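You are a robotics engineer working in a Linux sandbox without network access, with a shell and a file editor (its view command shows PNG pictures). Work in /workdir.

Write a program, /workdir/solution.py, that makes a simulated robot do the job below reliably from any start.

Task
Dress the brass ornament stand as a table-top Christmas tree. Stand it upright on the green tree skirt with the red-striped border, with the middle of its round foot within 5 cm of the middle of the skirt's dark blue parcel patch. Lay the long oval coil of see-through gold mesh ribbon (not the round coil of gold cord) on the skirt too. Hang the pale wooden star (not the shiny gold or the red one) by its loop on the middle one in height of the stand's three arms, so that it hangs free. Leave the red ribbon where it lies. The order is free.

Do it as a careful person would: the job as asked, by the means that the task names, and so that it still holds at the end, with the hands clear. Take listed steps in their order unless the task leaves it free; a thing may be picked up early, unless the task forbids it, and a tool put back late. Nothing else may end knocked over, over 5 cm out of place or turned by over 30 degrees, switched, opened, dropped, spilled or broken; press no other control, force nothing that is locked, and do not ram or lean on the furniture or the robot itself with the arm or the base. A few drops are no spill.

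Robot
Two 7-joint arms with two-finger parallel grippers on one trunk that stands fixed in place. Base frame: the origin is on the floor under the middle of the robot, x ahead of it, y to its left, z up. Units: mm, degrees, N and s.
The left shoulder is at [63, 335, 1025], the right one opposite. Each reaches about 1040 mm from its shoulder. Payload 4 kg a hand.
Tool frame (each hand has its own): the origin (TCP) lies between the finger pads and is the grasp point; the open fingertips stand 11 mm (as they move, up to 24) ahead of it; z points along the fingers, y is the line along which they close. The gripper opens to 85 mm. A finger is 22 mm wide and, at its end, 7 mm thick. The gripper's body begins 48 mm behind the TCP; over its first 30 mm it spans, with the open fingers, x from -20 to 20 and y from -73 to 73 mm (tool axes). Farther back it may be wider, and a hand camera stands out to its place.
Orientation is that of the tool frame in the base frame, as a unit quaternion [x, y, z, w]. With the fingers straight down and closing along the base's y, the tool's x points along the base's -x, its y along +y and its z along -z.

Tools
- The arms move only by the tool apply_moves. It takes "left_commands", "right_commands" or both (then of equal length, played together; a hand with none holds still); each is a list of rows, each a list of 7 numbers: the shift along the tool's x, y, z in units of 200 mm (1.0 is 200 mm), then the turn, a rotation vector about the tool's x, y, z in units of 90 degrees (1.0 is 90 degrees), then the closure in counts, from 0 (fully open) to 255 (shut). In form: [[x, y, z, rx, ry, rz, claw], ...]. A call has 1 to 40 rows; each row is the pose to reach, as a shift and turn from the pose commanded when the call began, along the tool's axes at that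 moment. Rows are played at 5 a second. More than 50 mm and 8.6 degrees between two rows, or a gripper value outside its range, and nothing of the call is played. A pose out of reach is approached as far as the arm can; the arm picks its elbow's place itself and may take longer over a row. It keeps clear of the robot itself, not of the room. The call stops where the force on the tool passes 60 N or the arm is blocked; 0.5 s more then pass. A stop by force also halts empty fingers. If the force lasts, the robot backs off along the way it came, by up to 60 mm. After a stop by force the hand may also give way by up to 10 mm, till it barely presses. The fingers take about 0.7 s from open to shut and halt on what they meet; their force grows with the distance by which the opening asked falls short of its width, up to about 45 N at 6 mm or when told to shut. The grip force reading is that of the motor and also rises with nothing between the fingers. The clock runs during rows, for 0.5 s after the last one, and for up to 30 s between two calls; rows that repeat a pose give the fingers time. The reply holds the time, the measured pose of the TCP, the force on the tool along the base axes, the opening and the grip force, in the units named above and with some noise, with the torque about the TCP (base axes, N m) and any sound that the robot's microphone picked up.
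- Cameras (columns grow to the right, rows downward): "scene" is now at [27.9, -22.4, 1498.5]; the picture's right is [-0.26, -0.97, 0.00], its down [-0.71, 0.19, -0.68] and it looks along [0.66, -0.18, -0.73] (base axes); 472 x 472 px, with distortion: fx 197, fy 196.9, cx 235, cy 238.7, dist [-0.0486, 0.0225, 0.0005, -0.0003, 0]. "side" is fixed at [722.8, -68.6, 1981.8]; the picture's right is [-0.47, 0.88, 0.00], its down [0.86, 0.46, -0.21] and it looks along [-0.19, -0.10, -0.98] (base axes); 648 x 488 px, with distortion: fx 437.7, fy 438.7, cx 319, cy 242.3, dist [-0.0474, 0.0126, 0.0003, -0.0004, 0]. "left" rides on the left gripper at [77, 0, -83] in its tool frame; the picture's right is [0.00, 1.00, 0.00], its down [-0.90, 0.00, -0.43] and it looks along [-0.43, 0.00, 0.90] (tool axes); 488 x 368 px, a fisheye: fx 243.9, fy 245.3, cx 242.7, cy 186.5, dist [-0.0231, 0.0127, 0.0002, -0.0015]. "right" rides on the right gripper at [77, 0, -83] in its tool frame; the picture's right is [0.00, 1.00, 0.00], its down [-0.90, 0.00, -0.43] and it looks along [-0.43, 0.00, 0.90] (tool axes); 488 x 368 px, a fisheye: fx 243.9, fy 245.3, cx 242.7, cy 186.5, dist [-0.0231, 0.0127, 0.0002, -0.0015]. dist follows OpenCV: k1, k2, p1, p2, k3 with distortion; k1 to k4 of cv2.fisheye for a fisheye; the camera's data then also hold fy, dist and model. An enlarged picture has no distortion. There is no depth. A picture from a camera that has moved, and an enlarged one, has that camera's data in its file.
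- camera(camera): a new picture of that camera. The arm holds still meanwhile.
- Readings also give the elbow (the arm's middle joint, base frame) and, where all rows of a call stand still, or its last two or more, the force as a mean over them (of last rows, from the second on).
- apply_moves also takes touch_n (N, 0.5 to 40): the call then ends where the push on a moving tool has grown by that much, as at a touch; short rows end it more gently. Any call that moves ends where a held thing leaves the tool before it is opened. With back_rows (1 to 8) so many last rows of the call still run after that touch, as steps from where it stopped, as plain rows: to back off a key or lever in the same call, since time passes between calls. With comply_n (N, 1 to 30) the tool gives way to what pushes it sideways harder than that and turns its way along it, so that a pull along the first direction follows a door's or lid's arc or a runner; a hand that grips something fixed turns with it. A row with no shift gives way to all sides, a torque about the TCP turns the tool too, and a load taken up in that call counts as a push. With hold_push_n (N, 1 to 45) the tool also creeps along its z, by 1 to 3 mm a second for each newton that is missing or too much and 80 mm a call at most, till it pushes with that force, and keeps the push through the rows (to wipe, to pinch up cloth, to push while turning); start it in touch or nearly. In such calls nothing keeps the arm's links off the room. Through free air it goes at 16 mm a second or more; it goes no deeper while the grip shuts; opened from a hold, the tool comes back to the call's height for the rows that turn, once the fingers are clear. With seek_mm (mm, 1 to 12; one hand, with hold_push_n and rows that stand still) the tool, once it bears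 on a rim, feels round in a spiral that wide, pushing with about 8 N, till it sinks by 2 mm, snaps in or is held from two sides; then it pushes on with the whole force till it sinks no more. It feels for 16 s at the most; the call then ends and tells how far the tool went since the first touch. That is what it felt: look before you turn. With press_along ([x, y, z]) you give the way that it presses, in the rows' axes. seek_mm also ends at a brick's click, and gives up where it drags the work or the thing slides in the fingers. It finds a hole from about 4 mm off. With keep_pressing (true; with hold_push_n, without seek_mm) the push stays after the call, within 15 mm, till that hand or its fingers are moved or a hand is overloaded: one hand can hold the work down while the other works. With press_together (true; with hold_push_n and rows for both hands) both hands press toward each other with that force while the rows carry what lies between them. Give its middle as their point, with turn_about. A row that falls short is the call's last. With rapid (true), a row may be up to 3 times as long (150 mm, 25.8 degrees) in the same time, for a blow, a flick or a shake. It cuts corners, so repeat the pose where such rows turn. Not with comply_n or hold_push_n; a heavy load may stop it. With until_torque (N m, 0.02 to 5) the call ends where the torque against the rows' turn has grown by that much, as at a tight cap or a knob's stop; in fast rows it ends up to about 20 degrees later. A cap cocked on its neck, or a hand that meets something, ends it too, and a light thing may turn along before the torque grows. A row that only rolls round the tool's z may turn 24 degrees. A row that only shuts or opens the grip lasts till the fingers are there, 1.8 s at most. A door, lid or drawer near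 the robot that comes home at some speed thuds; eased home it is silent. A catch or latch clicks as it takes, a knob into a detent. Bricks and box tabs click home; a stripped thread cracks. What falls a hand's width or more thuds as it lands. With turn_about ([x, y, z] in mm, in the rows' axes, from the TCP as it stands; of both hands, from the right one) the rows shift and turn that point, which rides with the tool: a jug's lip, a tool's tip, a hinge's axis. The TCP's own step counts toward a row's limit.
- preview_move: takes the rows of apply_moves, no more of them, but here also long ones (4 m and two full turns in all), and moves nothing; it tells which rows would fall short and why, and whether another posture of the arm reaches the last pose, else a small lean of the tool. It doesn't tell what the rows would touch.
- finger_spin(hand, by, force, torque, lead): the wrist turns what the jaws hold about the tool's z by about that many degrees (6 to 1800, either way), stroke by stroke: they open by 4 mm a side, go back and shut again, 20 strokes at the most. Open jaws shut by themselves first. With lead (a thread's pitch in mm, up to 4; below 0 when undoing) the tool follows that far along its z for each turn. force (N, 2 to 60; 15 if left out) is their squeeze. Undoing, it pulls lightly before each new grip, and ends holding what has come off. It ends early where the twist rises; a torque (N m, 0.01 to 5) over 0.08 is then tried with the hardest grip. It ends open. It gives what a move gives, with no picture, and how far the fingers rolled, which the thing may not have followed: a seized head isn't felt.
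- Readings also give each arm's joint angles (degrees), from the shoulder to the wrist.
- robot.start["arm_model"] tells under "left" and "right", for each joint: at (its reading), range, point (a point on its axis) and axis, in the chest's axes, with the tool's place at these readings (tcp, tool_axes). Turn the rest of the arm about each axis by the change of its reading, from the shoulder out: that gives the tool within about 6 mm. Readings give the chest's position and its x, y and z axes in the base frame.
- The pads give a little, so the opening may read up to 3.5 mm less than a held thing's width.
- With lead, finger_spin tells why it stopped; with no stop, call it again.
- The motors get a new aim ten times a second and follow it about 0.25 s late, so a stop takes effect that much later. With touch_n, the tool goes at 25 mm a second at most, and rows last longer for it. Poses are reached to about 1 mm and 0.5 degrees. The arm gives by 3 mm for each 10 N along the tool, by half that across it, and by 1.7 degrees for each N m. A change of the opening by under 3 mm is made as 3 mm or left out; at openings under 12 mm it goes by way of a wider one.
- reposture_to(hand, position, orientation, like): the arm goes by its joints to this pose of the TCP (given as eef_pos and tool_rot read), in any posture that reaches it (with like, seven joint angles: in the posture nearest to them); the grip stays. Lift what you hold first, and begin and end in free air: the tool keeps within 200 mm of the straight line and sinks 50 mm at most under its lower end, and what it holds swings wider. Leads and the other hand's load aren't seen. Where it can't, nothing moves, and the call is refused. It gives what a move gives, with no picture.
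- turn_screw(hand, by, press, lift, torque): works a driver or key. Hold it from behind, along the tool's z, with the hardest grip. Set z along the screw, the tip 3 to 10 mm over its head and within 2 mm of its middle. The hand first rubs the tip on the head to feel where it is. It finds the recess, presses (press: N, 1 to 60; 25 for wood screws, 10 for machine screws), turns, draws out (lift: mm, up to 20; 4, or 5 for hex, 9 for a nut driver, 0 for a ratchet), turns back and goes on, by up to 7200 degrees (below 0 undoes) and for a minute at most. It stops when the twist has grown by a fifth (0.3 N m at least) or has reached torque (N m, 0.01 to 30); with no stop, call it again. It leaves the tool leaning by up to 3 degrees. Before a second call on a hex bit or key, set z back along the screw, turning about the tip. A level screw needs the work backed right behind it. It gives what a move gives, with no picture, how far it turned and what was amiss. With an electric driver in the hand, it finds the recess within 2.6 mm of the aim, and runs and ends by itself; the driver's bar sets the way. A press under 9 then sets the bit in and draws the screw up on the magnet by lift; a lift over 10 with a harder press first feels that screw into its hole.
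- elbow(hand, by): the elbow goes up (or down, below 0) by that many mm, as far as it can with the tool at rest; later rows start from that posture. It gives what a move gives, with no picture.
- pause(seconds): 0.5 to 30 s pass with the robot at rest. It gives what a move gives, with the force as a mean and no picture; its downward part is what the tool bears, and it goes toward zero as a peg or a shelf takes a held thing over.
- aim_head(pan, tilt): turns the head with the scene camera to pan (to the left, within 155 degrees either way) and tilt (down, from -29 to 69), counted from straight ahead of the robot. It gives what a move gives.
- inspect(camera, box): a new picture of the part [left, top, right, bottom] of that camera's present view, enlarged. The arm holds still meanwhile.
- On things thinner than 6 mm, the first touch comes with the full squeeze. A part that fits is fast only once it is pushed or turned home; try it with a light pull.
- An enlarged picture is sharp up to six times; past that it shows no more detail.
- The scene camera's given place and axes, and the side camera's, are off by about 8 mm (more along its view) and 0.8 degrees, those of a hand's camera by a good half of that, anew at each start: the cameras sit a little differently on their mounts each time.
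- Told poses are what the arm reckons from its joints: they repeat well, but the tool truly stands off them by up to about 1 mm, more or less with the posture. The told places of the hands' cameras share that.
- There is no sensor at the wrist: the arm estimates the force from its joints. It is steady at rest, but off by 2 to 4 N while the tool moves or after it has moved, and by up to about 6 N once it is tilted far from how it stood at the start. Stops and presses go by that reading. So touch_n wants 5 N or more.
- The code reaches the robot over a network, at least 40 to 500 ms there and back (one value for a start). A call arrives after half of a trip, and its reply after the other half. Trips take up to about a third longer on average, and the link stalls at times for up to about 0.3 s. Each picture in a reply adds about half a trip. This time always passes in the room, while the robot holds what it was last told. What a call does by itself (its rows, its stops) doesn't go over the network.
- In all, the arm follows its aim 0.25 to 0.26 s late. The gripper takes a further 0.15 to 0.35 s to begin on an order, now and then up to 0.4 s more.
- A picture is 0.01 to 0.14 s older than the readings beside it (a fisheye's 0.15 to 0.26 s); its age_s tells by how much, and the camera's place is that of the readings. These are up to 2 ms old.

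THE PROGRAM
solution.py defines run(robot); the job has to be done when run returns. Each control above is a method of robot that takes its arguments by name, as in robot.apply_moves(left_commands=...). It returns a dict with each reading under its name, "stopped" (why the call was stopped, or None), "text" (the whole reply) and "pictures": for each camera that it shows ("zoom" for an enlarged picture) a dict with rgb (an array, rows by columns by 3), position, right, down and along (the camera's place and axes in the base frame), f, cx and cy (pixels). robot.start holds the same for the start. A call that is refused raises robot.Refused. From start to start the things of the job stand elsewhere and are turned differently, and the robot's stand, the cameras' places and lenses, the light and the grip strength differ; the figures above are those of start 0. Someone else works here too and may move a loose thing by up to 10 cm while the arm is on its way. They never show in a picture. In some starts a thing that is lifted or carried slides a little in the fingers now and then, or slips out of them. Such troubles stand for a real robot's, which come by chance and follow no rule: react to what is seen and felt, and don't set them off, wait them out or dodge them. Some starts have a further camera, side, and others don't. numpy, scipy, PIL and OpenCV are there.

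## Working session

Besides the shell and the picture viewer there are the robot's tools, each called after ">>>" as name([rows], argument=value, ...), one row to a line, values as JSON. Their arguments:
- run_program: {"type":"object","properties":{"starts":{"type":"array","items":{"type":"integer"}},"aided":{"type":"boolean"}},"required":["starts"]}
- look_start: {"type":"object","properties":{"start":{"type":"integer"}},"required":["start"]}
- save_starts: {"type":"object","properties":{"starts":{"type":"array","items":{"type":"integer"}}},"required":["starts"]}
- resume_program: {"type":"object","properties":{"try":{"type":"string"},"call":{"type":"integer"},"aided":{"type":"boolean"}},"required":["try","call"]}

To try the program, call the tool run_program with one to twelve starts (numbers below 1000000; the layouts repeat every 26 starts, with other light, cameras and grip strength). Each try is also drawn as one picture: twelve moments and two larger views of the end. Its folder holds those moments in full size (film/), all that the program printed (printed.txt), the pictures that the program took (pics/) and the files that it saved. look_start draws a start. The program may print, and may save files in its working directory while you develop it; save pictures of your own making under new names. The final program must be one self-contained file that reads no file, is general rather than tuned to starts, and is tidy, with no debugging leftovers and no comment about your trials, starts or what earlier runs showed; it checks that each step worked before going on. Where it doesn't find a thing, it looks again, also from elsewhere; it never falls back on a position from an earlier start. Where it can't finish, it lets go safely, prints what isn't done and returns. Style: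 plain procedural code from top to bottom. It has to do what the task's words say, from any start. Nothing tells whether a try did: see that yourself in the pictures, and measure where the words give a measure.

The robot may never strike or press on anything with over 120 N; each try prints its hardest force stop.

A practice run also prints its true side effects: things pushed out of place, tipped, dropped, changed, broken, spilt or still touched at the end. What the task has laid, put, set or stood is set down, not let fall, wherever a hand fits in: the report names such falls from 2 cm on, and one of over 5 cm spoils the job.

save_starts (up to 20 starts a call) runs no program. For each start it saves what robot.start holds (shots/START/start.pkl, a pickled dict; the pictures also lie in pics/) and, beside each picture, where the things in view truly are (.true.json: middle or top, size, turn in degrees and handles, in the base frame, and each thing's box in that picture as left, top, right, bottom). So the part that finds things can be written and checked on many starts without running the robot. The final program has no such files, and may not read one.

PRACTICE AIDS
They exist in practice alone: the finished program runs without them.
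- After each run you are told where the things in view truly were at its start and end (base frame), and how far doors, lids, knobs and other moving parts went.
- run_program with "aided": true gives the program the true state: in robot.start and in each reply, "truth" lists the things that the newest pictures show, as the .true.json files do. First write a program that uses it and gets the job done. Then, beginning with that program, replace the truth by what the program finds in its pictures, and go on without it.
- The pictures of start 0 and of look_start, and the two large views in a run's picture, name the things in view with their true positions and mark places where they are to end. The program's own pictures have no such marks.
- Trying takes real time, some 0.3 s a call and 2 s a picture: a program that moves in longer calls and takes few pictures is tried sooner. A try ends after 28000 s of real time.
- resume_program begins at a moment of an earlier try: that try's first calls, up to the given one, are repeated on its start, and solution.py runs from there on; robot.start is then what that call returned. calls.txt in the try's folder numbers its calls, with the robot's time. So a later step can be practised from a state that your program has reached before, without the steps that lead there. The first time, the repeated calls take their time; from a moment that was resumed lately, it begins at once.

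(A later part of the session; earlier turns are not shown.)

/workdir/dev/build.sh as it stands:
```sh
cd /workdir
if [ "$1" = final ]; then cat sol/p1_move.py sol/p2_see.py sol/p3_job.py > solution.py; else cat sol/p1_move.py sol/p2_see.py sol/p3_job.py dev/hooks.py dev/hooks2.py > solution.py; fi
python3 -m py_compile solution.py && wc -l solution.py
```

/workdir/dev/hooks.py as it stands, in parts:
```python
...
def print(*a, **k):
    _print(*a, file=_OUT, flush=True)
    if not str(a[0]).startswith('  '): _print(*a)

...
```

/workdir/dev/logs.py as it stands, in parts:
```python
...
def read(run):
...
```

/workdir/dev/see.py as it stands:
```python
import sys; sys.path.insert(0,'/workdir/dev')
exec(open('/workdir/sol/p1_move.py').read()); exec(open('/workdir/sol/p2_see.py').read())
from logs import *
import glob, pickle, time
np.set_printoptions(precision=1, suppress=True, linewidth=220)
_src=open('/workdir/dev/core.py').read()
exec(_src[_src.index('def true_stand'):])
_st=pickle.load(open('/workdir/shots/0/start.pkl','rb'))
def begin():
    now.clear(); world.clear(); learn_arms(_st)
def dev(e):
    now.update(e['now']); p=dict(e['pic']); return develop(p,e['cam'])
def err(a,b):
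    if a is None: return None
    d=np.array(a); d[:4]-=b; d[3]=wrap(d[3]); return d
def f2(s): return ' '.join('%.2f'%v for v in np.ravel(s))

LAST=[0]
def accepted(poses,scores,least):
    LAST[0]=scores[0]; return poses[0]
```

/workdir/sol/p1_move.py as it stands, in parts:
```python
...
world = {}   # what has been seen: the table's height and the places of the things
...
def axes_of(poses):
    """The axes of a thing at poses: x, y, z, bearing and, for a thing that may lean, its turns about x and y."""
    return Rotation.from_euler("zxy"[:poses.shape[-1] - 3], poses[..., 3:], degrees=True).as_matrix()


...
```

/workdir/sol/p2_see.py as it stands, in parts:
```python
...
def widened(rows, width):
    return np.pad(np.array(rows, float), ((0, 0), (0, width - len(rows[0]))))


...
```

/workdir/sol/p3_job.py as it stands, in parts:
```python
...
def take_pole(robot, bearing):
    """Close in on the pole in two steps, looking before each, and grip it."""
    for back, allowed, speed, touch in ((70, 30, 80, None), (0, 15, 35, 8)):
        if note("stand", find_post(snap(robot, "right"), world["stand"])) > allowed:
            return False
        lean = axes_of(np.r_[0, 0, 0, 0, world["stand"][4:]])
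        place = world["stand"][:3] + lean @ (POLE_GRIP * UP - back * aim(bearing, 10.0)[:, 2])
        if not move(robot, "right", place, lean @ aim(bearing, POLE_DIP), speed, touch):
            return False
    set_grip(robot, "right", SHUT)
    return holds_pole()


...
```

>>> run_program(starts=[90,91,92,93,94,95,96,97,98,99,100,101], aided=true)

```text
start 90: the program crashed; ended at 73 s after 30 calls; force stops 0; side effects: none; picture: runs/028_start90/film.png
truly, at the start (base frame, mm): brass ornament stand middle [569.0, -385.0, 952.0], turned 129.0 degrees; tree skirt middle [726.0, 65.0, 766.0], its own corners [[579.0, -86.0, 771.0], [580.0, -86.0, 776.0], [579.0, -86.0, 762.0], [579.0, -86.0, 767.0]], 26% lying open; gold wired mesh ribbon middle [708.0, 381.0, 792.0], its own corners [[570.0, 375.0, 760.0], [570.0, 375.0, 823.0], [731.0, 442.0, 823.0], [731.0, 442.0, 760.0]], 14% lying open; wooden star ornament middle [430.0, -103.0, 764.0], turned 180.0 degrees; middle arm of the stand top [527.0, -434.0, 1022.0], turned -26.0 degrees
truly, at the end (base frame, mm): brass ornament stand middle [569.0, -385.0, 952.0], turned 129.0 degrees; tree skirt middle [726.0, 65.0, 766.0], its own corners [[579.0, -86.0, 771.0], [580.0, -86.0, 776.0], [579.0, -86.0, 762.0], [579.0, -86.0, 767.0]], 26% lying open; gold wired mesh ribbon middle [708.0, 381.0, 792.0], its own corners [[570.0, 375.0, 760.0], [570.0, 375.0, 823.0], [731.0, 442.0, 823.0], [731.0, 442.0, 760.0]], 14% lying open; wooden star ornament middle [430.0, -103.0, 764.0], turned 180.0 degrees; middle arm of the stand top [527.0, -434.0, 1022.0], turned -26.0 degrees; gold cord garland middle [514.0, 647.0, 765.0]; red ribbon middle [646.0, 481.0, 762.0], its own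 corners [[875.0, 512.0, 767.0], [875.0, 449.0, 767.0], [413.0, 449.0, 762.0], [413.0, 512.0, 762.0]], 38% lying open; pine cone ornament middle [425.0, 830.0, 810.0], turned -90.0 degrees; pine cone ornament middle [500.0, 830.0, 810.0], turned -90.0 degrees; banded green bauble middle [718.0, 575.0, 798.0], turned -135.0 degrees; matte green bauble middle [718.0, 646.0, 798.0], turned -135.0 degrees; silver bell ornament middle [575.0, 830.0, 806.0], turned -90.0 degrees
cpu 14 s
Traceback (most recent call last):
  File "solution.py", line 1258, in run
    _run(_Spy(robot))
    ~~~~^^^^^^^^^^^^^
  File "solution.py", line 1203, in run
    stood = place_stand(robot, hung)
  File "solution.py", line 1291, in g
    r = f(*a, **k)
  File "solution.py", line 952, in place_stand
    carry_stand(robot)
    ~~~~~~~~~~~^^^^^^^
  File "solution.py", line 1291, in g
    r = f(*a, **k)
  File "solution.py", line 932, in carry_stand
    if take_pole(robot, take):
       ~~~~~~~~~^^^^^^^^^^^^^
  File "solution.py", line 897, in take_pole
    if not move(robot, "right", place, lean @ aim(bearing, POLE_DIP), speed, touch):
           ~~~~^^^^^^^^^^^^^^^^^^^^^^^^^^^^^^^^^^^^^^^^^^^^^^^^^^^^^^^^^^^^^^^^^^^^
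  File "solution.py", line 259, in move
    return glide(robot, hand, [(place, tool_pose(hand)[1] if rot is None else rot)], speed, touch)
  File "solution.py", line 239, in glide
    places, rots = (np.array(part) for part in zip(tool_pose(hand), *poses))
    ^^^^^^^^^^^^
  File "solution.py", line 239, in <genexpr>
    places, rots = (np.array(part) for part in zip(tool_pose(hand), *poses))
                    ~~~~~~~~^^^^^^
ValueError: setting an array element with a sequence. The requested array has an inhomogeneous shape after 1 dimensions. The detected shape was (2,) + inhomogeneous part.

start 91: the program crashed; ended at 74 s after 31 calls; force stops 0; side effects: none; picture: runs/028_start91/film.png
truly, at the start (base frame, mm): brass ornament stand middle [791.0, -424.0, 952.0], turned -66.0 degrees; tree skirt middle [776.0, 15.0, 766.0], its own corners [[629.0, -136.0, 771.0], [630.0, -136.0, 776.0], [629.0, -136.0, 762.0], [629.0, -136.0, 767.0]], 26% lying open; gold wired mesh ribbon middle [758.0, 331.0, 792.0], its own corners [[620.0, 325.0, 760.0], [620.0, 325.0, 823.0], [781.0, 392.0, 823.0], [781.0, 392.0, 760.0]], 14% lying open; wooden star ornament middle [480.0, -153.0, 764.0], turned 180.0 degrees; middle arm of the stand top [843.0, -387.0, 1022.0], turned 139.0 degrees
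truly, at the end (base frame, mm): brass ornament stand middle [791.0, -424.0, 952.0], turned -66.0 degrees; tree skirt middle [776.0, 15.0, 766.0], its own corners [[629.0, -136.0, 771.0], [630.0, -136.0, 776.0], [629.0, -136.0, 762.0], [629.0, -136.0, 767.0]], 26% lying open; gold wired mesh ribbon middle [758.0, 331.0, 792.0], its own corners [[620.0, 325.0, 760.0], [620.0, 325.0, 823.0], [781.0, 392.0, 823.0], [781.0, 392.0, 760.0]], 14% lying open; wooden star ornament middle [480.0, -153.0, 764.0], turned 180.0 degrees; middle arm of the stand top [843.0, -387.0, 1022.0], turned 139.0 degrees; right back drawer middle [603.0, -92.0, 584.0], slid to 0.0 (shut 0.0, open 320.0); gold cord garland middle [564.0, 597.0, 765.0]; glass candle cup middle [1100.0, -548.0, 821.0], turned 180.0 degrees; red ribbon middle [696.0, 431.0, 762.0], its own corners [[925.0, 462.0, 767.0], [925.0, 399.0, 767.0], [463.0, 399.0, 762.0], [463.0, 462.0, 762.0]], 38% lying open; wire sleigh middle [1100.0, -566.0, 837.0], turned 180.0 degrees
truly, parts that move: right back drawer slides from 0 (shut) to 320 (open) mm: 0 at the start, 0 to 0 on the way, 0 at the end
cpu 13 s
Traceback (most recent call last):
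  File "solution.py", line 1258, in run
    _run(_Spy(robot))
    ~~~~^^^^^^^^^^^^^
  File "solution.py", line 1203, in run
    stood = place_stand(robot, hung)
  File "solution.py", line 1291, in g
    r = f(*a, **k)
  File "solution.py", line 952, in place_stand
    carry_stand(robot)
    ~~~~~~~~~~~^^^^^^^
  File "solution.py", line 1291, in g
    r = f(*a, **k)
  File "solution.py", line 932, in carry_stand
    if take_pole(robot, take):
       ~~~~~~~~~^^^^^^^^^^^^^
  File "solution.py", line 897, in take_pole
    if not move(robot, "right", place, lean @ aim(bearing, POLE_DIP), speed, touch):
           ~~~~^^^^^^^^^^^^^^^^^^^^^^^^^^^^^^^^^^^^^^^^^^^^^^^^^^^^^^^^^^^^^^^^^^^^
  File "solution.py", line 259, in move
    return glide(robot, hand, [(place, tool_pose(hand)[1] if rot is None else rot)], speed, touch)
  File "solution.py", line 239, in glide
    places, rots = (np.array(part) for part in zip(tool_pose(hand), *poses))
    ^^^^^^^^^^^^
  File "solution.py", line 239, in <genexpr>
    places, rots = (np.array(part) for part in zip(tool_pose(hand), *poses))
                    ~~~~~~~~^^^^^^
ValueError: setting an array element with a sequence. The requested array has an inhomogeneous shape after 1 dimensions. The detected shape was (2,) + inhomogeneous part.

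start 92: the program crashed; ended at 66 s after 27 calls; force stops 0; side effects: none; picture: runs/028_start92/film.png
truly, at the start (base frame, mm): brass ornament stand middle [556.0, -444.0, 952.0], turned 68.0 degrees; tree skirt middle [676.0, 65.0, 766.0], its own corners [[529.0, -86.0, 771.0], [530.0, -86.0, 776.0], [529.0, -86.0, 762.0], [529.0, -86.0, 767.0]], 26% lying open; gold wired mesh ribbon middle [658.0, 381.0, 792.0], its own corners [[520.0, 375.0, 760.0], [520.0, 375.0, 823.0], [681.0, 442.0, 823.0], [681.0, 442.0, 760.0]], 14% lying open; wooden star ornament middle [380.0, -103.0, 764.0], turned 180.0 degrees; middle arm of the stand top [493.0, -432.0, 1022.0], turned -87.0 degrees
truly, at the end (base frame, mm): brass ornament stand middle [556.0, -444.0, 952.0], turned 68.0 degrees; tree skirt middle [676.0, 65.0, 766.0], its own corners [[529.0, -86.0, 771.0], [530.0, -86.0, 776.0], [529.0, -86.0, 762.0], [529.0, -86.0, 767.0]], 26% lying open; gold wired mesh ribbon middle [658.0, 381.0, 792.0], its own corners [[520.0, 375.0, 760.0], [520.0, 375.0, 823.0], [681.0, 442.0, 823.0], [681.0, 442.0, 760.0]], 14% lying open; wooden star ornament middle [380.0, -103.0, 764.0], turned 180.0 degrees; middle arm of the stand top [493.0, -432.0, 1022.0], turned -87.0 degrees; gold cord garland middle [464.0, 647.0, 765.0]; right back drawer middle [504.0, -42.0, 584.0], slid to 0.0 (shut 0.0, open 320.0); red ribbon middle [596.0, 481.0, 762.0], its own corners [[825.0, 512.0, 767.0], [825.0, 449.0, 767.0], [363.0, 449.0, 762.0], [363.0, 512.0, 762.0]], 38% lying open; pine cone ornament middle [375.0, 830.0, 810.0], turned -90.0 degrees; pine cone ornament middle [450.0, 830.0, 810.0], turned -90.0 degrees; banded green bauble middle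 [668.0, 575.0, 798.0], turned -135.0 degrees; silver bell ornament middle [525.0, 830.0, 806.0], turned -90.0 degrees; matte green bauble middle [668.0, 646.0, 798.0], turned -135.0 degrees
truly, parts that move: right back drawer slides from 0 (shut) to 320 (open) mm: 0 at the start, 0 to 0 on the way, 0 at the end
cpu 14 s
Traceback (most recent call last):
  File "solution.py", line 1258, in run
    _run(_Spy(robot))
    ~~~~^^^^^^^^^^^^^
  File "solution.py", line 1203, in run
    stood = place_stand(robot, hung)
  File "solution.py", line 1291, in g
    r = f(*a, **k)
  File "solution.py", line 952, in place_stand
    carry_stand(robot)
    ~~~~~~~~~~~^^^^^^^
  File "solution.py", line 1291, in g
    r = f(*a, **k)
  File "solution.py", line 932, in carry_stand
    if take_pole(robot, take):
       ~~~~~~~~~^^^^^^^^^^^^^
  File "solution.py", line 897, in take_pole
    if not move(robot, "right", place, lean @ aim(bearing, POLE_DIP), speed, touch):
           ~~~~^^^^^^^^^^^^^^^^^^^^^^^^^^^^^^^^^^^^^^^^^^^^^^^^^^^^^^^^^^^^^^^^^^^^
  File "solution.py", line 259, in move
    return glide(robot, hand, [(place, tool_pose(hand)[1] if rot is None else rot)], speed, touch)
  File "solution.py", line 239, in glide
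    places, rots = (np.array(part) for part in zip(tool_pose(hand), *poses))
    ^^^^^^^^^^^^
  File "solution.py", line 239, in <genexpr>
    places, rots = (np.array(part) for part in zip(tool_pose(hand), *poses))
                    ~~~~~~~~^^^^^^
ValueError: setting an array element with a sequence. The requested array has an inhomogeneous shape after 1 dimensions. The detected shape was (2,) + inhomogeneous part.

start 93: the program crashed; ended at 69 s after 27 calls; force stops 0; side effects: none; picture: runs/028_start93/film.png
truly, at the start (base frame, mm): brass ornament stand middle [617.0, -411.0, 952.0], turned 24.0 degrees; tree skirt middle [676.0, 15.0, 766.0], its own corners [[529.0, -136.0, 771.0], [530.0, -136.0, 776.0], [529.0, -136.0, 762.0], [529.0, -136.0, 767.0]], 26% lying open; gold wired mesh ribbon middle [658.0, 331.0, 792.0], its own corners [[520.0, 325.0, 760.0], [520.0, 325.0, 823.0], [681.0, 392.0, 823.0], [681.0, 392.0, 760.0]], 14% lying open; wooden star ornament middle [380.0, -153.0, 764.0], turned 180.0 degrees; middle arm of the stand top [580.0, -359.0, 1022.0], turned -131.0 degrees
truly, at the end (base frame, mm): brass ornament stand middle [617.0, -411.0, 952.0], turned 24.0 degrees; tree skirt middle [676.0, 15.0, 766.0], its own corners [[529.0, -136.0, 771.0], [530.0, -136.0, 776.0], [529.0, -136.0, 762.0], [529.0, -136.0, 767.0]], 26% lying open; gold wired mesh ribbon middle [658.0, 331.0, 792.0], its own corners [[520.0, 325.0, 760.0], [520.0, 325.0, 823.0], [681.0, 392.0, 823.0], [681.0, 392.0, 760.0]], 14% lying open; wooden star ornament middle [380.0, -153.0, 764.0], turned 180.0 degrees; middle arm of the stand top [580.0, -359.0, 1022.0], turned -131.0 degrees; gold cord garland middle [464.0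, 597.0, 765.0]; right back drawer middle [503.0, -92.0, 584.0], slid to 0.0 (shut 0.0, open 320.0); red ribbon middle [596.0, 431.0, 762.0], its own corners [[825.0, 462.0, 767.0], [825.0, 399.0, 767.0], [363.0, 399.0, 762.0], [363.0, 462.0, 762.0]], 38% lying open; pine cone ornament middle [375.0, 780.0, 810.0], turned -90.0 degrees; pine cone ornament middle [450.0, 780.0, 810.0], turned -90.0 degrees; banded green bauble middle [668.0, 525.0, 798.0], turned -135.0 degrees; silver bell ornament middle [525.0, 780.0, 806.0], turned -90.0 degrees; matte green bauble middle [668.0, 596.0, 798.0], turned -135.0 degrees
truly, parts that move: right back drawer slides from 0 (shut) to 320 (open) mm: 0 at the start, 0 to 0 on the way, 0 at the end
cpu 14 s
Traceback (most recent call last):
  File "solution.py", line 1258, in run
    _run(_Spy(robot))
    ~~~~^^^^^^^^^^^^^
  File "solution.py", line 1203, in run
    stood = place_stand(robot, hung)
  File "solution.py", line 1291, in g
    r = f(*a, **k)
  File "solution.py", line 952, in place_stand
    carry_stand(robot)
    ~~~~~~~~~~~^^^^^^^
  File "solution.py", line 1291, in g
    r = f(*a, **k)
  File "solution.py", line 932, in carry_stand
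    if take_pole(robot, take):
       ~~~~~~~~~^^^^^^^^^^^^^
  File "solution.py", line 897, in take_pole
    if not move(robot, "right", place, lean @ aim(bearing, POLE_DIP), speed, touch):
           ~~~~^^^^^^^^^^^^^^^^^^^^^^^^^^^^^^^^^^^^^^^^^^^^^^^^^^^^^^^^^^^^^^^^^^^^
  File "solution.py", line 259, in move
    return glide(robot, hand, [(place, tool_pose(hand)[1] if rot is None else rot)], speed, touch)
  File "solution.py", line 239, in glide
    places, rots = (np.array(part) for part in zip(tool_pose(hand), *poses))
    ^^^^^^^^^^^^
  File "solution.py", line 239, in <genexpr>
    places, rots = (np.array(part) for part in zip(tool_pose(hand), *poses))
                    ~~~~~~~~^^^^^^
ValueError: setting an array element with a sequence. The requested array has an inhomogeneous shape after 1 dimensions. The detected shape was (2,) + inhomogeneous part.

start 94: the program crashed; ended at 70 s after 30 calls; force stops 0; side effects: none; picture: runs/028_start94/film.png
truly, at the start (base frame, mm): brass ornament stand middle [640.0, -380.0, 952.0], turned -106.0 degrees; tree skirt middle [676.0, 15.0, 766.0], its own corners [[529.0, -136.0, 771.0], [530.0, -136.0, 776.0], [529.0, -136.0, 762.0], [529.0, -136.0, 767.0]], 26% lying open; gold wired mesh ribbon middle [658.0, 331.0, 792.0], its own corners [[520.0, 325.0, 760.0], [520.0, 325.0, 823.0], [681.0, 392.0, 823.0], [681.0, 392.0, 760.0]], 14% lying open; wooden star ornament middle [380.0, -153.0, 764.0], turned 180.0 degrees; middle arm of the stand top [704.0, -386.0, 1022.0], turned 99.0 degrees
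truly, at the end (base frame, mm): brass ornament stand middle [640.0, -380.0, 952.0], turned -106.0 degrees; tree skirt middle [676.0, 15.0, 766.0], its own corners [[529.0, -136.0, 771.0], [530.0, -136.0, 776.0], [529.0, -136.0, 762.0], [529.0, -136.0, 767.0]], 26% lying open; gold wired mesh ribbon middle [658.0, 331.0, 792.0], its own corners [[520.0, 325.0, 760.0], [520.0, 325.0, 823.0], [681.0, 392.0, 823.0], [681.0, 392.0, 760.0]], 14% lying open; wooden star ornament middle [380.0, -153.0, 764.0], turned 180.0 degrees; middle arm of the stand top [704.0, -386.0, 1022.0], turned 99.0 degrees; gold cord garland middle [464.0, 597.0, 765.0]; red ribbon middle [596.0, 431.0, 762.0], its own corners [[825.0, 462.0, 767.0], [825.0, 399.0, 767.0], [363.0, 399.0, 762.0], [363.0, 462.0, 762.0]], 38% lying open; pine cone ornament middle [375.0, 780.0, 810.0], turned -90.0 degrees; pine cone ornament middle [450.0, 780.0, 810.0], turned -90.0 degrees; banded green bauble middle [668.0, 525.0, 798.0], turned -135.0 degrees; matte green bauble middle [668.0, 596.0, 798.0], turned -135.0 degrees; silver bell ornament middle [525.0, 780.0, 806.0], turned -90.0 degrees
cpu 14 s
Traceback (most recent call last):
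  File "solution.py", line 1258, in run
    _run(_Spy(robot))
    ~~~~^^^^^^^^^^^^^
  File "solution.py", line 1203, in run
    stood = place_stand(robot, hung)
  File "solution.py", line 1291, in g
    r = f(*a, **k)
  File "solution.py", line 952, in place_stand
    carry_stand(robot)
    ~~~~~~~~~~~^^^^^^^
  File "solution.py", line 1291, in g
    r = f(*a, **k)
  File "solution.py", line 932, in carry_stand
    if take_pole(robot, take):
       ~~~~~~~~~^^^^^^^^^^^^^
  File "solution.py", line 897, in take_pole
    if not move(robot, "right", place, lean @ aim(bearing, POLE_DIP), speed, touch):
           ~~~~^^^^^^^^^^^^^^^^^^^^^^^^^^^^^^^^^^^^^^^^^^^^^^^^^^^^^^^^^^^^^^^^^^^^
  File "solution.py", line 259, in move
    return glide(robot, hand, [(place, tool_pose(hand)[1] if rot is None else rot)], speed, touch)
  File "solution.py", line 239, in glide
    places, rots = (np.array(part) for part in zip(tool_pose(hand), *poses))
    ^^^^^^^^^^^^
  File "solution.py", line 239, in <genexpr>
    places, rots = (np.array(part) for part in zip(tool_pose(hand), *poses))
                    ~~~~~~~~^^^^^^
ValueError: setting an array element with a sequence. The requested array has an inhomogeneous shape after 1 dimensions. The detected shape was (2,) + inhomogeneous part.

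start 95: the program crashed; ended at 73 s after 32 calls; force stops 0; side effects: none; picture: runs/028_start95/film.png
truly, at the start (base frame, mm): brass ornament stand middle [729.0, -311.0, 952.0], turned -127.0 degrees; tree skirt middle [776.0, 65.0, 766.0], its own corners [[629.0, -86.0, 771.0], [630.0, -86.0, 776.0], [629.0, -86.0, 762.0], [629.0, -86.0, 767.0]], 26% lying open; gold wired mesh ribbon middle [758.0, 381.0, 792.0], its own corners [[620.0, 375.0, 760.0], [620.0, 375.0, 823.0], [781.0, 442.0, 823.0], [781.0, 442.0, 760.0]], 14% lying open; wooden star ornament middle [480.0, -103.0, 764.0], turned 180.0 degrees; middle arm of the stand top [787.0, -340.0, 1022.0], turned 78.0 degrees
truly, at the end (base frame, mm): brass ornament stand middle [729.0, -311.0, 952.0], turned -127.0 degrees; tree skirt middle [776.0, 65.0, 766.0], its own corners [[629.0, -86.0, 771.0], [630.0, -86.0, 776.0], [629.0, -86.0, 762.0], [629.0, -86.0, 767.0]], 26% lying open; gold wired mesh ribbon middle [758.0, 381.0, 792.0], its own corners [[620.0, 375.0, 760.0], [620.0, 375.0, 823.0], [781.0, 442.0, 823.0], [781.0, 442.0, 760.0]], 14% lying open; wooden star ornament middle [480.0, -103.0, 764.0], turned 180.0 degrees; middle arm of the stand top [787.0, -340.0, 1022.0], turned 78.0 degrees; gold cord garland middle [564.0, 647.0, 765.0]; red ribbon middle [696.0, 481.0, 762.0], its own corners [[925.0, 512.0, 767.0], [925.0, 449.0, 767.0], [463.0, 449.0, 762.0], [463.0, 512.0, 762.0]], 38% lying open
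cpu 14 s
Traceback (most recent call last):
  File "solution.py", line 1258, in run
    _run(_Spy(robot))
    ~~~~^^^^^^^^^^^^^
  File "solution.py", line 1203, in run
    stood = place_stand(robot, hung)
  File "solution.py", line 1291, in g
    r = f(*a, **k)
  File "solution.py", line 952, in place_stand
    carry_stand(robot)
    ~~~~~~~~~~~^^^^^^^
  File "solution.py", line 1291, in g
    r = f(*a, **k)
  File "solution.py", line 932, in carry_stand
    if take_pole(robot, take):
       ~~~~~~~~~^^^^^^^^^^^^^
  File "solution.py", line 897, in take_pole
    if not move(robot, "right", place, lean @ aim(bearing, POLE_DIP), speed, touch):
           ~~~~^^^^^^^^^^^^^^^^^^^^^^^^^^^^^^^^^^^^^^^^^^^^^^^^^^^^^^^^^^^^^^^^^^^^
  File "solution.py", line 259, in move
    return glide(robot, hand, [(place, tool_pose(hand)[1] if rot is None else rot)], speed, touch)
  File "solution.py", line 239, in glide
    places, rots = (np.array(part) for part in zip(tool_pose(hand), *poses))
    ^^^^^^^^^^^^
  File "solution.py", line 239, in <genexpr>
    places, rots = (np.array(part) for part in zip(tool_pose(hand), *poses))
                    ~~~~~~~~^^^^^^
ValueError: setting an array element with a sequence. The requested array has an inhomogeneous shape after 1 dimensions. The detected shape was (2,) + inhomogeneous part.

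start 96: the program crashed; ended at 70 s after 27 calls; force stops 0; side effects: none; picture: runs/028_start96/film.png
truly, at the start (base frame, mm): brass ornament stand middle [577.0, -382.0, 952.0], turned 80.0 degrees; tree skirt middle [676.0, -35.0, 766.0], its own corners [[529.0, -186.0, 771.0], [530.0, -186.0, 776.0], [529.0, -186.0, 762.0], [529.0, -186.0, 767.0]], 26% lying open; gold wired mesh ribbon middle [658.0, 281.0, 792.0], its own corners [[520.0, 275.0, 760.0], [520.0, 275.0, 823.0], [681.0, 342.0, 823.0], [681.0, 342.0, 760.0]], 14% lying open; wooden star ornament middle [380.0, -203.0, 764.0], turned 180.0 degrees; middle arm of the stand top [512.0, -384.0, 1022.0], turned -75.0 degrees
truly, at the end (base frame, mm): brass ornament stand middle [577.0, -382.0, 952.0], turned 80.0 degrees; tree skirt middle [676.0, -35.0, 766.0], its own corners [[529.0, -186.0, 771.0], [530.0, -186.0, 776.0], [529.0, -186.0, 762.0], [529.0, -186.0, 767.0]], 26% lying open; gold wired mesh ribbon middle [658.0, 281.0, 792.0], its own corners [[520.0, 275.0, 760.0], [520.0, 275.0, 823.0], [681.0, 342.0, 823.0], [681.0, 342.0, 760.0]], 14% lying open; wooden star ornament middle [380.0, -203.0, 764.0], turned 180.0 degrees; middle arm of the stand top [512.0, -384.0, 1022.0], turned -75.0 degrees; right back drawer middle [503.0, -142.0, 584.0], slid to 0.0 (shut 0.0, open 320.0); gold cord garland middle [464.0, 547.0, 765.0]; pine cone ornament middle [375.0, 730.0, 810.0], turned -90.0 degrees; red ribbon middle [596.0, 381.0, 762.0], its own corners [[825.0, 412.0, 767.0], [825.0, 349.0, 767.0], [363.0, 349.0, 762.0], [363.0, 412.0, 762.0]], 38% lying open; pine cone ornament middle [450.0, 730.0, 810.0], turned -90.0 degrees; banded green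 bauble middle [668.0, 475.0, 798.0], turned -135.0 degrees; silver bell ornament middle [525.0, 730.0, 806.0], turned -90.0 degrees; matte green bauble middle [668.0, 546.0, 798.0], turned -135.0 degrees
truly, parts that move: right back drawer slides from 0 (shut) to 320 (open) mm: 0 at the start, 0 to 0 on the way, 0 at the end
cpu 14 s
Traceback (most recent call last):
  File "solution.py", line 1258, in run
    _run(_Spy(robot))
    ~~~~^^^^^^^^^^^^^
  File "solution.py", line 1203, in run
    stood = place_stand(robot, hung)
  File "solution.py", line 1291, in g
    r = f(*a, **k)
  File "solution.py", line 952, in place_stand
    carry_stand(robot)
    ~~~~~~~~~~~^^^^^^^
  File "solution.py", line 1291, in g
    r = f(*a, **k)
  File "solution.py", line 932, in carry_stand
    if take_pole(robot, take):
       ~~~~~~~~~^^^^^^^^^^^^^
  File "solution.py", line 897, in take_pole
    if not move(robot, "right", place, lean @ aim(bearing, POLE_DIP), speed, touch):
           ~~~~^^^^^^^^^^^^^^^^^^^^^^^^^^^^^^^^^^^^^^^^^^^^^^^^^^^^^^^^^^^^^^^^^^^^
  File "solution.py", line 259, in move
    return glide(robot, hand, [(place, tool_pose(hand)[1] if rot is None else rot)], speed, touch)
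  File "solution.py", line 239, in glide
    places, rots = (np.array(part) for part in zip(tool_pose(hand), *poses))
    ^^^^^^^^^^^^
  File "solution.py", line 239, in <genexpr>
    places, rots = (np.array(part) for part in zip(tool_pose(hand), *poses))
                    ~~~~~~~~^^^^^^
ValueError: setting an array element with a sequence. The requested array has an inhomogeneous shape after 1 dimensions. The detected shape was (2,) + inhomogeneous part.

start 97: the program crashed; ended at 74 s after 30 calls; force stops 0; side effects: none; picture: runs/028_start97/film.png
truly, at the start (base frame, mm): brass ornament stand middle [559.0, -397.0, 952.0], turned 34.0 degrees; tree skirt middle [776.0, 65.0, 766.0], its own corners [[629.0, -86.0, 771.0], [630.0, -86.0, 776.0], [629.0, -86.0, 762.0], [629.0, -86.0, 767.0]], 26% lying open; gold wired mesh ribbon middle [758.0, 381.0, 792.0], its own corners [[620.0, 375.0, 760.0], [620.0, 375.0, 823.0], [781.0, 442.0, 823.0], [781.0, 442.0, 760.0]], 14% lying open; wooden star ornament middle [480.0, -103.0, 764.0], turned 180.0 degrees; middle arm of the stand top [514.0, -351.0, 1022.0], turned -121.0 degrees
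truly, at the end (base frame, mm): brass ornament stand middle [559.0, -397.0, 952.0], turned 34.0 degrees; tree skirt middle [776.0, 65.0, 766.0], its own corners [[629.0, -86.0, 771.0], [630.0, -86.0, 776.0], [629.0, -86.0, 762.0], [629.0, -86.0, 767.0]], 26% lying open; gold wired mesh ribbon middle [758.0, 381.0, 792.0], its own corners [[620.0, 375.0, 760.0], [620.0, 375.0, 823.0], [781.0, 442.0, 823.0], [781.0, 442.0, 760.0]], 14% lying open; wooden star ornament middle [480.0, -103.0, 764.0], turned 180.0 degrees; middle arm of the stand top [514.0, -351.0, 1022.0], turned -121.0 degrees; right back drawer middle [604.0, -42.0, 584.0], slid to 0.0 (shut 0.0, open 320.0); gold cord garland middle [564.0, 647.0, 765.0]; red ribbon middle [696.0, 481.0, 762.0], its own corners [[925.0, 512.0, 767.0], [925.0, 449.0, 767.0], [463.0, 449.0, 762.0], [463.0, 512.0, 762.0]], 38% lying open
truly, parts that move: right back drawer slides from 0 (shut) to 320 (open) mm: 0 at the start, 0 to 0 on the way, 0 at the end
cpu 14 s
Traceback (most recent call last):
  File "solution.py", line 1258, in run
    _run(_Spy(robot))
    ~~~~^^^^^^^^^^^^^
  File "solution.py", line 1203, in run
    stood = place_stand(robot, hung)
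  File "solution.py", line 1291, in g
    r = f(*a, **k)
  File "solution.py", line 952, in place_stand
    carry_stand(robot)
    ~~~~~~~~~~~^^^^^^^
  File "solution.py", line 1291, in g
    r = f(*a, **k)
  File "solution.py", line 932, in carry_stand
    if take_pole(robot, take):
       ~~~~~~~~~^^^^^^^^^^^^^
  File "solution.py", line 897, in take_pole
    if not move(robot, "right", place, lean @ aim(bearing, POLE_DIP), speed, touch):
           ~~~~^^^^^^^^^^^^^^^^^^^^^^^^^^^^^^^^^^^^^^^^^^^^^^^^^^^^^^^^^^^^^^^^^^^^
  File "solution.py", line 259, in move
    return glide(robot, hand, [(place, tool_pose(hand)[1] if rot is None else rot)], speed, touch)
  File "solution.py", line 239, in glide
    places, rots = (np.array(part) for part in zip(tool_pose(hand), *poses))
    ^^^^^^^^^^^^
  File "solution.py", line 239, in <genexpr>
    places, rots = (np.array(part) for part in zip(tool_pose(hand), *poses))
                    ~~~~~~~~^^^^^^
ValueError: setting an array element with a sequence. The requested array has an inhomogeneous shape after 1 dimensions. The detected shape was (2,) + inhomogeneous part.

start 98: the program crashed; ended at 71 s after 28 calls; force stops 0; side effects: none; picture: runs/028_start98/film.png
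truly, at the start (base frame, mm): brass ornament stand middle [798.0, -410.0, 952.0], turned 59.0 degrees; tree skirt middle [776.0, 66.0, 766.0], its own corners [[629.0, -86.0, 771.0], [630.0, -85.0, 776.0], [629.0, -86.0, 762.0], [629.0, -86.0, 767.0]], 26% lying open; gold wired mesh ribbon middle [758.0, 382.0, 792.0], its own corners [[619.0, 375.0, 760.0], [619.0, 375.0, 823.0], [781.0, 442.0, 823.0], [781.0, 442.0, 760.0]], 14% lying open; wooden star ornament middle [480.0, -103.0, 764.0], turned -180.0 degrees; middle arm of the stand top [737.0, -387.0, 1022.0], turned -96.0 degrees
truly, at the end (base frame, mm): brass ornament stand middle [798.0, -410.0, 952.0], turned 59.0 degrees; tree skirt middle [776.0, 66.0, 766.0], its own corners [[629.0, -86.0, 771.0], [630.0, -85.0, 776.0], [629.0, -86.0, 762.0], [629.0, -86.0, 767.0]], 26% lying open; gold wired mesh ribbon middle [758.0, 382.0, 792.0], its own corners [[619.0, 375.0, 760.0], [619.0, 375.0, 823.0], [781.0, 442.0, 823.0], [781.0, 442.0, 760.0]], 14% lying open; wooden star ornament middle [480.0, -103.0, 764.0], turned -180.0 degrees; middle arm of the stand top [737.0, -387.0, 1022.0], turned -96.0 degrees; gold cord garland middle [564.0, 648.0, 765.0]; right back drawer middle [604.0, -42.0, 584.0], slid to 0.0 (shut 0.0, open 320.0); red ribbon middle [696.0, 481.0, 762.0], its own corners [[925.0, 512.0, 767.0], [925.0, 449.0, 767.0], [463.0, 450.0, 762.0], [463.0, 512.0, 762.0]], 38% lying open
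truly, parts that move: right back drawer slides from 0 (shut) to 320 (open) mm: 0 at the start, 0 to 0 on the way, 0 at the end
cpu 15 s
Traceback (most recent call last):
  File "solution.py", line 1258, in run
    _run(_Spy(robot))
    ~~~~^^^^^^^^^^^^^
  File "solution.py", line 1203, in run
    stood = place_stand(robot, hung)
  File "solution.py", line 1291, in g
    r = f(*a, **k)
  File "solution.py", line 952, in place_stand
    carry_stand(robot)
    ~~~~~~~~~~~^^^^^^^
  File "solution.py", line 1291, in g
    r = f(*a, **k)
  File "solution.py", line 932, in carry_stand
    if take_pole(robot, take):
       ~~~~~~~~~^^^^^^^^^^^^^
  File "solution.py", line 897, in take_pole
    if not move(robot, "right", place, lean @ aim(bearing, POLE_DIP), speed, touch):
           ~~~~^^^^^^^^^^^^^^^^^^^^^^^^^^^^^^^^^^^^^^^^^^^^^^^^^^^^^^^^^^^^^^^^^^^^
  File "solution.py", line 259, in move
    return glide(robot, hand, [(place, tool_pose(hand)[1] if rot is None else rot)], speed, touch)
  File "solution.py", line 239, in glide
    places, rots = (np.array(part) for part in zip(tool_pose(hand), *poses))
    ^^^^^^^^^^^^
  File "solution.py", line 239, in <genexpr>
    places, rots = (np.array(part) for part in zip(tool_pose(hand), *poses))
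                    ~~~~~~~~^^^^^^
ValueError: setting an array element with a sequence. The requested array has an inhomogeneous shape after 1 dimensions. The detected shape was (2,) + inhomogeneous part.

start 99: the program crashed; ended at 83 s after 28 calls; force stops 0; side effects: none; picture: runs/028_start99/film.png
truly, at the start (base frame, mm): brass ornament stand middle [580.0, -595.0, 952.0], turned 79.0 degrees; tree skirt middle [726.0, -35.0, 766.0], its own corners [[579.0, -186.0, 771.0], [580.0, -186.0, 776.0], [579.0, -186.0, 762.0], [579.0, -186.0, 767.0]], 26% lying open; gold wired mesh ribbon middle [708.0, 281.0, 792.0], its own corners [[570.0, 275.0, 760.0], [570.0, 275.0, 823.0], [731.0, 342.0, 823.0], [731.0, 342.0, 760.0]], 14% lying open; wooden star ornament middle [430.0, -203.0, 764.0], turned 180.0 degrees; middle arm of the stand top [515.0, -596.0, 1022.0], turned -76.0 degrees
truly, at the end (base frame, mm): brass ornament stand middle [580.0, -595.0, 952.0], turned 79.0 degrees; tree skirt middle [726.0, -35.0, 766.0], its own corners [[579.0, -186.0, 771.0], [580.0, -186.0, 776.0], [579.0, -186.0, 762.0], [579.0, -186.0, 767.0]], 26% lying open; gold wired mesh ribbon middle [708.0, 281.0, 792.0], its own corners [[570.0, 275.0, 760.0], [570.0, 275.0, 823.0], [731.0, 342.0, 823.0], [731.0, 342.0, 760.0]], 14% lying open; wooden star ornament middle [430.0, -203.0, 764.0], turned 180.0 degrees; middle arm of the stand top [515.0, -596.0, 1022.0], turned -76.0 degrees; gold cord garland middle [514.0, 547.0, 765.0]; red ribbon middle [646.0, 381.0, 762.0], its own corners [[875.0, 412.0, 767.0], [875.0, 349.0, 767.0], [413.0, 349.0, 762.0], [413.0, 412.0, 762.0]], 38% lying open; pine cone ornament middle [425.0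, 730.0, 810.0], turned -90.0 degrees; right back drawer middle [553.0, -142.0, 584.0], slid to 0.0 (shut 0.0, open 320.0); pine cone ornament middle [500.0, 730.0, 810.0], turned -90.0 degrees; banded green bauble middle [718.0, 475.0, 798.0], turned -135.0 degrees; silver bell ornament middle [575.0, 730.0, 806.0], turned -90.0 degrees; matte green bauble middle [718.0, 546.0, 798.0], turned -135.0 degrees
truly, parts that move: right back drawer slides from 0 (shut) to 320 (open) mm: 0 at the start, 0 to 0 on the way, 0 at the end
cpu 15 s
Traceback (most recent call last):
  File "solution.py", line 1258, in run
    _run(_Spy(robot))
    ~~~~^^^^^^^^^^^^^
  File "solution.py", line 1203, in run
    stood = place_stand(robot, hung)
  File "solution.py", line 1291, in g
    r = f(*a, **k)
  File "solution.py", line 952, in place_stand
    carry_stand(robot)
    ~~~~~~~~~~~^^^^^^^
  File "solution.py", line 1291, in g
    r = f(*a, **k)
  File "solution.py", line 932, in carry_stand
    if take_pole(robot, take):
       ~~~~~~~~~^^^^^^^^^^^^^
  File "solution.py", line 897, in take_pole
    if not move(robot, "right", place, lean @ aim(bearing, POLE_DIP), speed, touch):
           ~~~~^^^^^^^^^^^^^^^^^^^^^^^^^^^^^^^^^^^^^^^^^^^^^^^^^^^^^^^^^^^^^^^^^^^^
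  File "solution.py", line 259, in move
    return glide(robot, hand, [(place, tool_pose(hand)[1] if rot is None else rot)], speed, touch)
  File "solution.py", line 239, in glide
    places, rots = (np.array(part) for part in zip(tool_pose(hand), *poses))
    ^^^^^^^^^^^^
  File "solution.py", line 239, in <genexpr>
    places, rots = (np.array(part) for part in zip(tool_pose(hand), *poses))
                    ~~~~~~~~^^^^^^
ValueError: setting an array element with a sequence. The requested array has an inhomogeneous shape after 1 dimensions. The detected shape was (2,) + inhomogeneous part.

start 100: the program crashed; ended at 77 s after 30 calls; force stops 0; side effects: none; picture: runs/028_start100/film.png
truly, at the start (base frame, mm): brass ornament stand middle [471.0, -336.0, 952.0], turned 3.0 degrees; tree skirt middle [726.0, 15.0, 766.0], its own corners [[579.0, -136.0, 771.0], [580.0, -136.0, 776.0], [579.0, -136.0, 762.0], [579.0, -136.0, 767.0]], 26% lying open; gold wired mesh ribbon middle [708.0, 331.0, 792.0], its own corners [[570.0, 325.0, 760.0], [570.0, 325.0, 823.0], [731.0, 392.0, 823.0], [731.0, 392.0, 760.0]], 14% lying open; wooden star ornament middle [430.0, -153.0, 764.0], turned 180.0 degrees; middle arm of the stand top [456.0, -274.0, 1022.0], turned -152.0 degrees
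truly, at the end (base frame, mm): brass ornament stand middle [471.0, -336.0, 952.0], turned 3.0 degrees; tree skirt middle [726.0, 15.0, 766.0], its own corners [[579.0, -136.0, 771.0], [580.0, -136.0, 776.0], [579.0, -136.0, 762.0], [579.0, -136.0, 767.0]], 26% lying open; gold wired mesh ribbon middle [708.0, 331.0, 792.0], its own corners [[570.0, 325.0, 760.0], [570.0, 325.0, 823.0], [731.0, 392.0, 823.0], [731.0, 392.0, 760.0]], 14% lying open; wooden star ornament middle [430.0, -153.0, 764.0], turned 180.0 degrees; middle arm of the stand top [456.0, -274.0, 1022.0], turned -152.0 degrees; right back drawer middle [553.0, -92.0, 584.0], slid to 0.0 (shut 0.0, open 320.0); gold cord garland middle [514.0, 597.0, 765.0]; red ribbon middle [646.0, 431.0, 762.0], its own corners [[875.0, 462.0, 767.0], [875.0, 399.0, 767.0], [413.0, 399.0, 762.0], [413.0, 462.0, 762.0]], 38% lying open
truly, parts that move: right back drawer slides from 0 (shut) to 320 (open) mm: 0 at the start, 0 to 0 on the way, 0 at the end
cpu 13 s
Traceback (most recent call last):
  File "solution.py", line 1258, in run
    _run(_Spy(robot))
    ~~~~^^^^^^^^^^^^^
  File "solution.py", line 1203, in run
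    stood = place_stand(robot, hung)
  File "solution.py", line 1291, in g
    r = f(*a, **k)
  File "solution.py", line 952, in place_stand
    carry_stand(robot)
    ~~~~~~~~~~~^^^^^^^
  File "solution.py", line 1291, in g
    r = f(*a, **k)
  File "solution.py", line 932, in carry_stand
    if take_pole(robot, take):
       ~~~~~~~~~^^^^^^^^^^^^^
  File "solution.py", line 897, in take_pole
    if not move(robot, "right", place, lean @ aim(bearing, POLE_DIP), speed, touch):
           ~~~~^^^^^^^^^^^^^^^^^^^^^^^^^^^^^^^^^^^^^^^^^^^^^^^^^^^^^^^^^^^^^^^^^^^^
  File "solution.py", line 259, in move
    return glide(robot, hand, [(place, tool_pose(hand)[1] if rot is None else rot)], speed, touch)
  File "solution.py", line 239, in glide
    places, rots = (np.array(part) for part in zip(tool_pose(hand), *poses))
    ^^^^^^^^^^^^
  File "solution.py", line 239, in <genexpr>
    places, rots = (np.array(part) for part in zip(tool_pose(hand), *poses))
                    ~~~~~~~~^^^^^^
ValueError: setting an array element with a sequence. The requested array has an inhomogeneous shape after 1 dimensions. The detected shape was (2,) + inhomogeneous part.

start 101: the program crashed; ended at 73 s after 28 calls; force stops 0; side effects: none; picture: runs/028_start101/film.png
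truly, at the start (base frame, mm): brass ornament stand middle [575.0, -451.0, 952.0], turned -46.0 degrees; tree skirt middle [726.0, 65.0, 766.0], its own corners [[579.0, -86.0, 771.0], [580.0, -86.0, 776.0], [579.0, -86.0, 762.0], [579.0, -86.0, 767.0]], 26% lying open; gold wired mesh ribbon middle [708.0, 381.0, 792.0], its own corners [[570.0, 375.0, 760.0], [570.0, 375.0, 823.0], [731.0, 442.0, 823.0], [731.0, 442.0, 760.0]], 14% lying open; wooden star ornament middle [430.0, -103.0, 764.0], turned 180.0 degrees; middle arm of the stand top [612.0, -398.0, 1022.0], turned 159.0 degrees
truly, at the end (base frame, mm): brass ornament stand middle [575.0, -451.0, 952.0], turned -46.0 degrees; tree skirt middle [726.0, 65.0, 766.0], its own corners [[579.0, -86.0, 771.0], [580.0, -86.0, 776.0], [579.0, -86.0, 762.0], [579.0, -86.0, 767.0]], 26% lying open; gold wired mesh ribbon middle [708.0, 381.0, 792.0], its own corners [[570.0, 375.0, 760.0], [570.0, 375.0, 823.0], [731.0, 442.0, 823.0], [731.0, 442.0, 760.0]], 14% lying open; wooden star ornament middle [430.0, -103.0, 764.0], turned 180.0 degrees; middle arm of the stand top [612.0, -398.0, 1022.0], turned 159.0 degrees; gold cord garland middle [514.0, 647.0, 765.0]; right back drawer middle [554.0, -42.0, 584.0], slid to 0.0 (shut 0.0, open 320.0); pine cone ornament middle [425.0, 830.0, 810.0], turned -90.0 degrees; red ribbon middle [646.0, 481.0, 762.0], its own corners [[875.0, 512.0, 767.0], [875.0, 449.0, 767.0], [413.0, 449.0, 762.0], [413.0, 512.0, 762.0]], 38% lying open; pine cone ornament middle [500.0, 830.0, 810.0], turned -90.0 degrees; banded green bauble middle [718.0, 575.0, 798.0], turned -135.0 degrees; silver bell ornament middle [575.0, 830.0, 806.0], turned -90.0 degrees; matte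 green bauble middle [718.0, 646.0, 798.0], turned -135.0 degrees
truly, parts that move: right back drawer slides from 0 (shut) to 320 (open) mm: 0 at the start, 0 to 0 on the way, 0 at the end
cpu 14 s
Traceback (most recent call last):
  File "solution.py", line 1258, in run
    _run(_Spy(robot))
    ~~~~^^^^^^^^^^^^^
  File "solution.py", line 1203, in run
    stood = place_stand(robot, hung)
  File "solution.py", line 1291, in g
    r = f(*a, **k)
  File "solution.py", line 952, in place_stand
    carry_stand(robot)
    ~~~~~~~~~~~^^^^^^^
  File "solution.py", line 1291, in g
    r = f(*a, **k)
  File "solution.py", line 932, in carry_stand
    if take_pole(robot, take):
       ~~~~~~~~~^^^^^^^^^^^^^
  File "solution.py", line 897, in take_pole
    if not move(robot, "right", place, lean @ aim(bearing, POLE_DIP), speed, touch):
           ~~~~^^^^^^^^^^^^^^^^^^^^^^^^^^^^^^^^^^^^^^^^^^^^^^^^^^^^^^^^^^^^^^^^^^^^
  File "solution.py", line 259, in move
    return glide(robot, hand, [(place, tool_pose(hand)[1] if rot is None else rot)], speed, touch)
  File "solution.py", line 239, in glide
    places, rots = (np.array(part) for part in zip(tool_pose(hand), *poses))
    ^^^^^^^^^^^^
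  File "solution.py", line 239, in <genexpr>
    places, rots = (np.array(part) for part in zip(tool_pose(hand), *poses))
                    ~~~~~~~~^^^^^^
ValueError: setting an array element with a sequence. The requested array has an inhomogeneous shape after 1 dimensions. The detected shape was (2,) + inhomogeneous part.
```

```bash
cd /workdir; python3 - <<'E'
s=open('sol/p3_job.py').read()
s=s.replace('lean = axes_of(np.r_[0, 0, 0, 0, world["stand"][4:]])','lean = axes_of(widened([world["stand"]], 6)[0] * [0, 0, 0, 0, 1, 1])')
open('sol/p3_job.py','w').write(s)
E
bash dev/build.sh; python3 -c "
exec(open('dev/see.py').read())
print(axes_of(widened([np.r_[1,2,3,4.]],6)[0]*[0,0,0,0,1,1]), axes_of(widened([np.r_[1,2,3,4.,5,6]],6)[0]*[0,0,0,0,1,1]).shape)"; rm -rf runs/028_*
```

```text
1312 solution.py
[[1. 0. 0.]
 [0. 1. 0.]
 [0. 0. 1.]] (3, 3)
```

>>> run_program(starts=[96], aided=true)

```text
start 96: the program ran to its end; ended at 305 s after 160 calls; force stops 0; side effects: none; picture: runs/029_start96/film.png
truly, at the start (base frame, mm): brass ornament stand middle [577.0, -382.0, 952.0], turned 80.0 degrees; tree skirt middle [676.0, -35.0, 766.0], its own corners [[529.0, -186.0, 771.0], [530.0, -186.0, 776.0], [529.0, -186.0, 762.0], [529.0, -186.0, 767.0]], 26% lying open; gold wired mesh ribbon middle [658.0, 281.0, 792.0], its own corners [[520.0, 275.0, 760.0], [520.0, 275.0, 823.0], [681.0, 342.0, 823.0], [681.0, 342.0, 760.0]], 14% lying open; wooden star ornament middle [380.0, -203.0, 764.0], turned 180.0 degrees; middle arm of the stand top [512.0, -384.0, 1022.0], turned -75.0 degrees
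truly, at the end (base frame, mm): brass ornament stand middle [667.0, 49.0, 962.0], turned 145.0 degrees; tree skirt middle [676.0, -35.0, 766.0], its own corners [[529.0, -186.0, 771.0], [530.0, -186.0, 776.0], [529.0, -186.0, 762.0], [529.0, -186.0, 767.0]], 26% lying open; gold wired mesh ribbon middle [519.0, -4.0, 806.0], its own corners [[589.0, -127.0, 771.0], [589.0, -127.0, 834.0], [446.0, -19.0, 841.0], [443.0, -19.0, 778.0]], 16% lying open; wooden star ornament middle [641.0, -5.0, 978.0], turned -11.0 degrees; middle arm of the stand top [641.0, -9.0, 1032.0], turned -10.0 degrees; gold cord garland middle [464.0, 547.0, 765.0]; pine cone ornament middle [375.0, 730.0, 810.0], turned -90.0 degrees; red ribbon middle [596.0, 381.0, 762.0], its own corners [[825.0, 412.0, 767.0], [825.0, 349.0, 767.0], [363.0, 349.0, 762.0], [363.0, 412.0, 762.0]], 38% lying open; pine cone ornament middle [450.0, 730.0, 810.0], turned -90.0 degrees; banded green bauble middle [668.0, 475.0, 798.0], turned -135.0 degrees; silver bell ornament middle [525.0, 730.0, 806.0], turned -90.0 degrees; matte green bauble middle [668.0, 546.0, 798.0], turned -135.0 degrees
truly, parts that move: right back drawer slides from 0 (shut) to 320 (open) mm: 0 at the start, 0 to 0 on the way, 0 at the end; middle back drawer slides from 0 (shut) to 320 (open) mm: 0 at the start, 0 to 0 on the way, 0 at the end
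cpu 38 s
```

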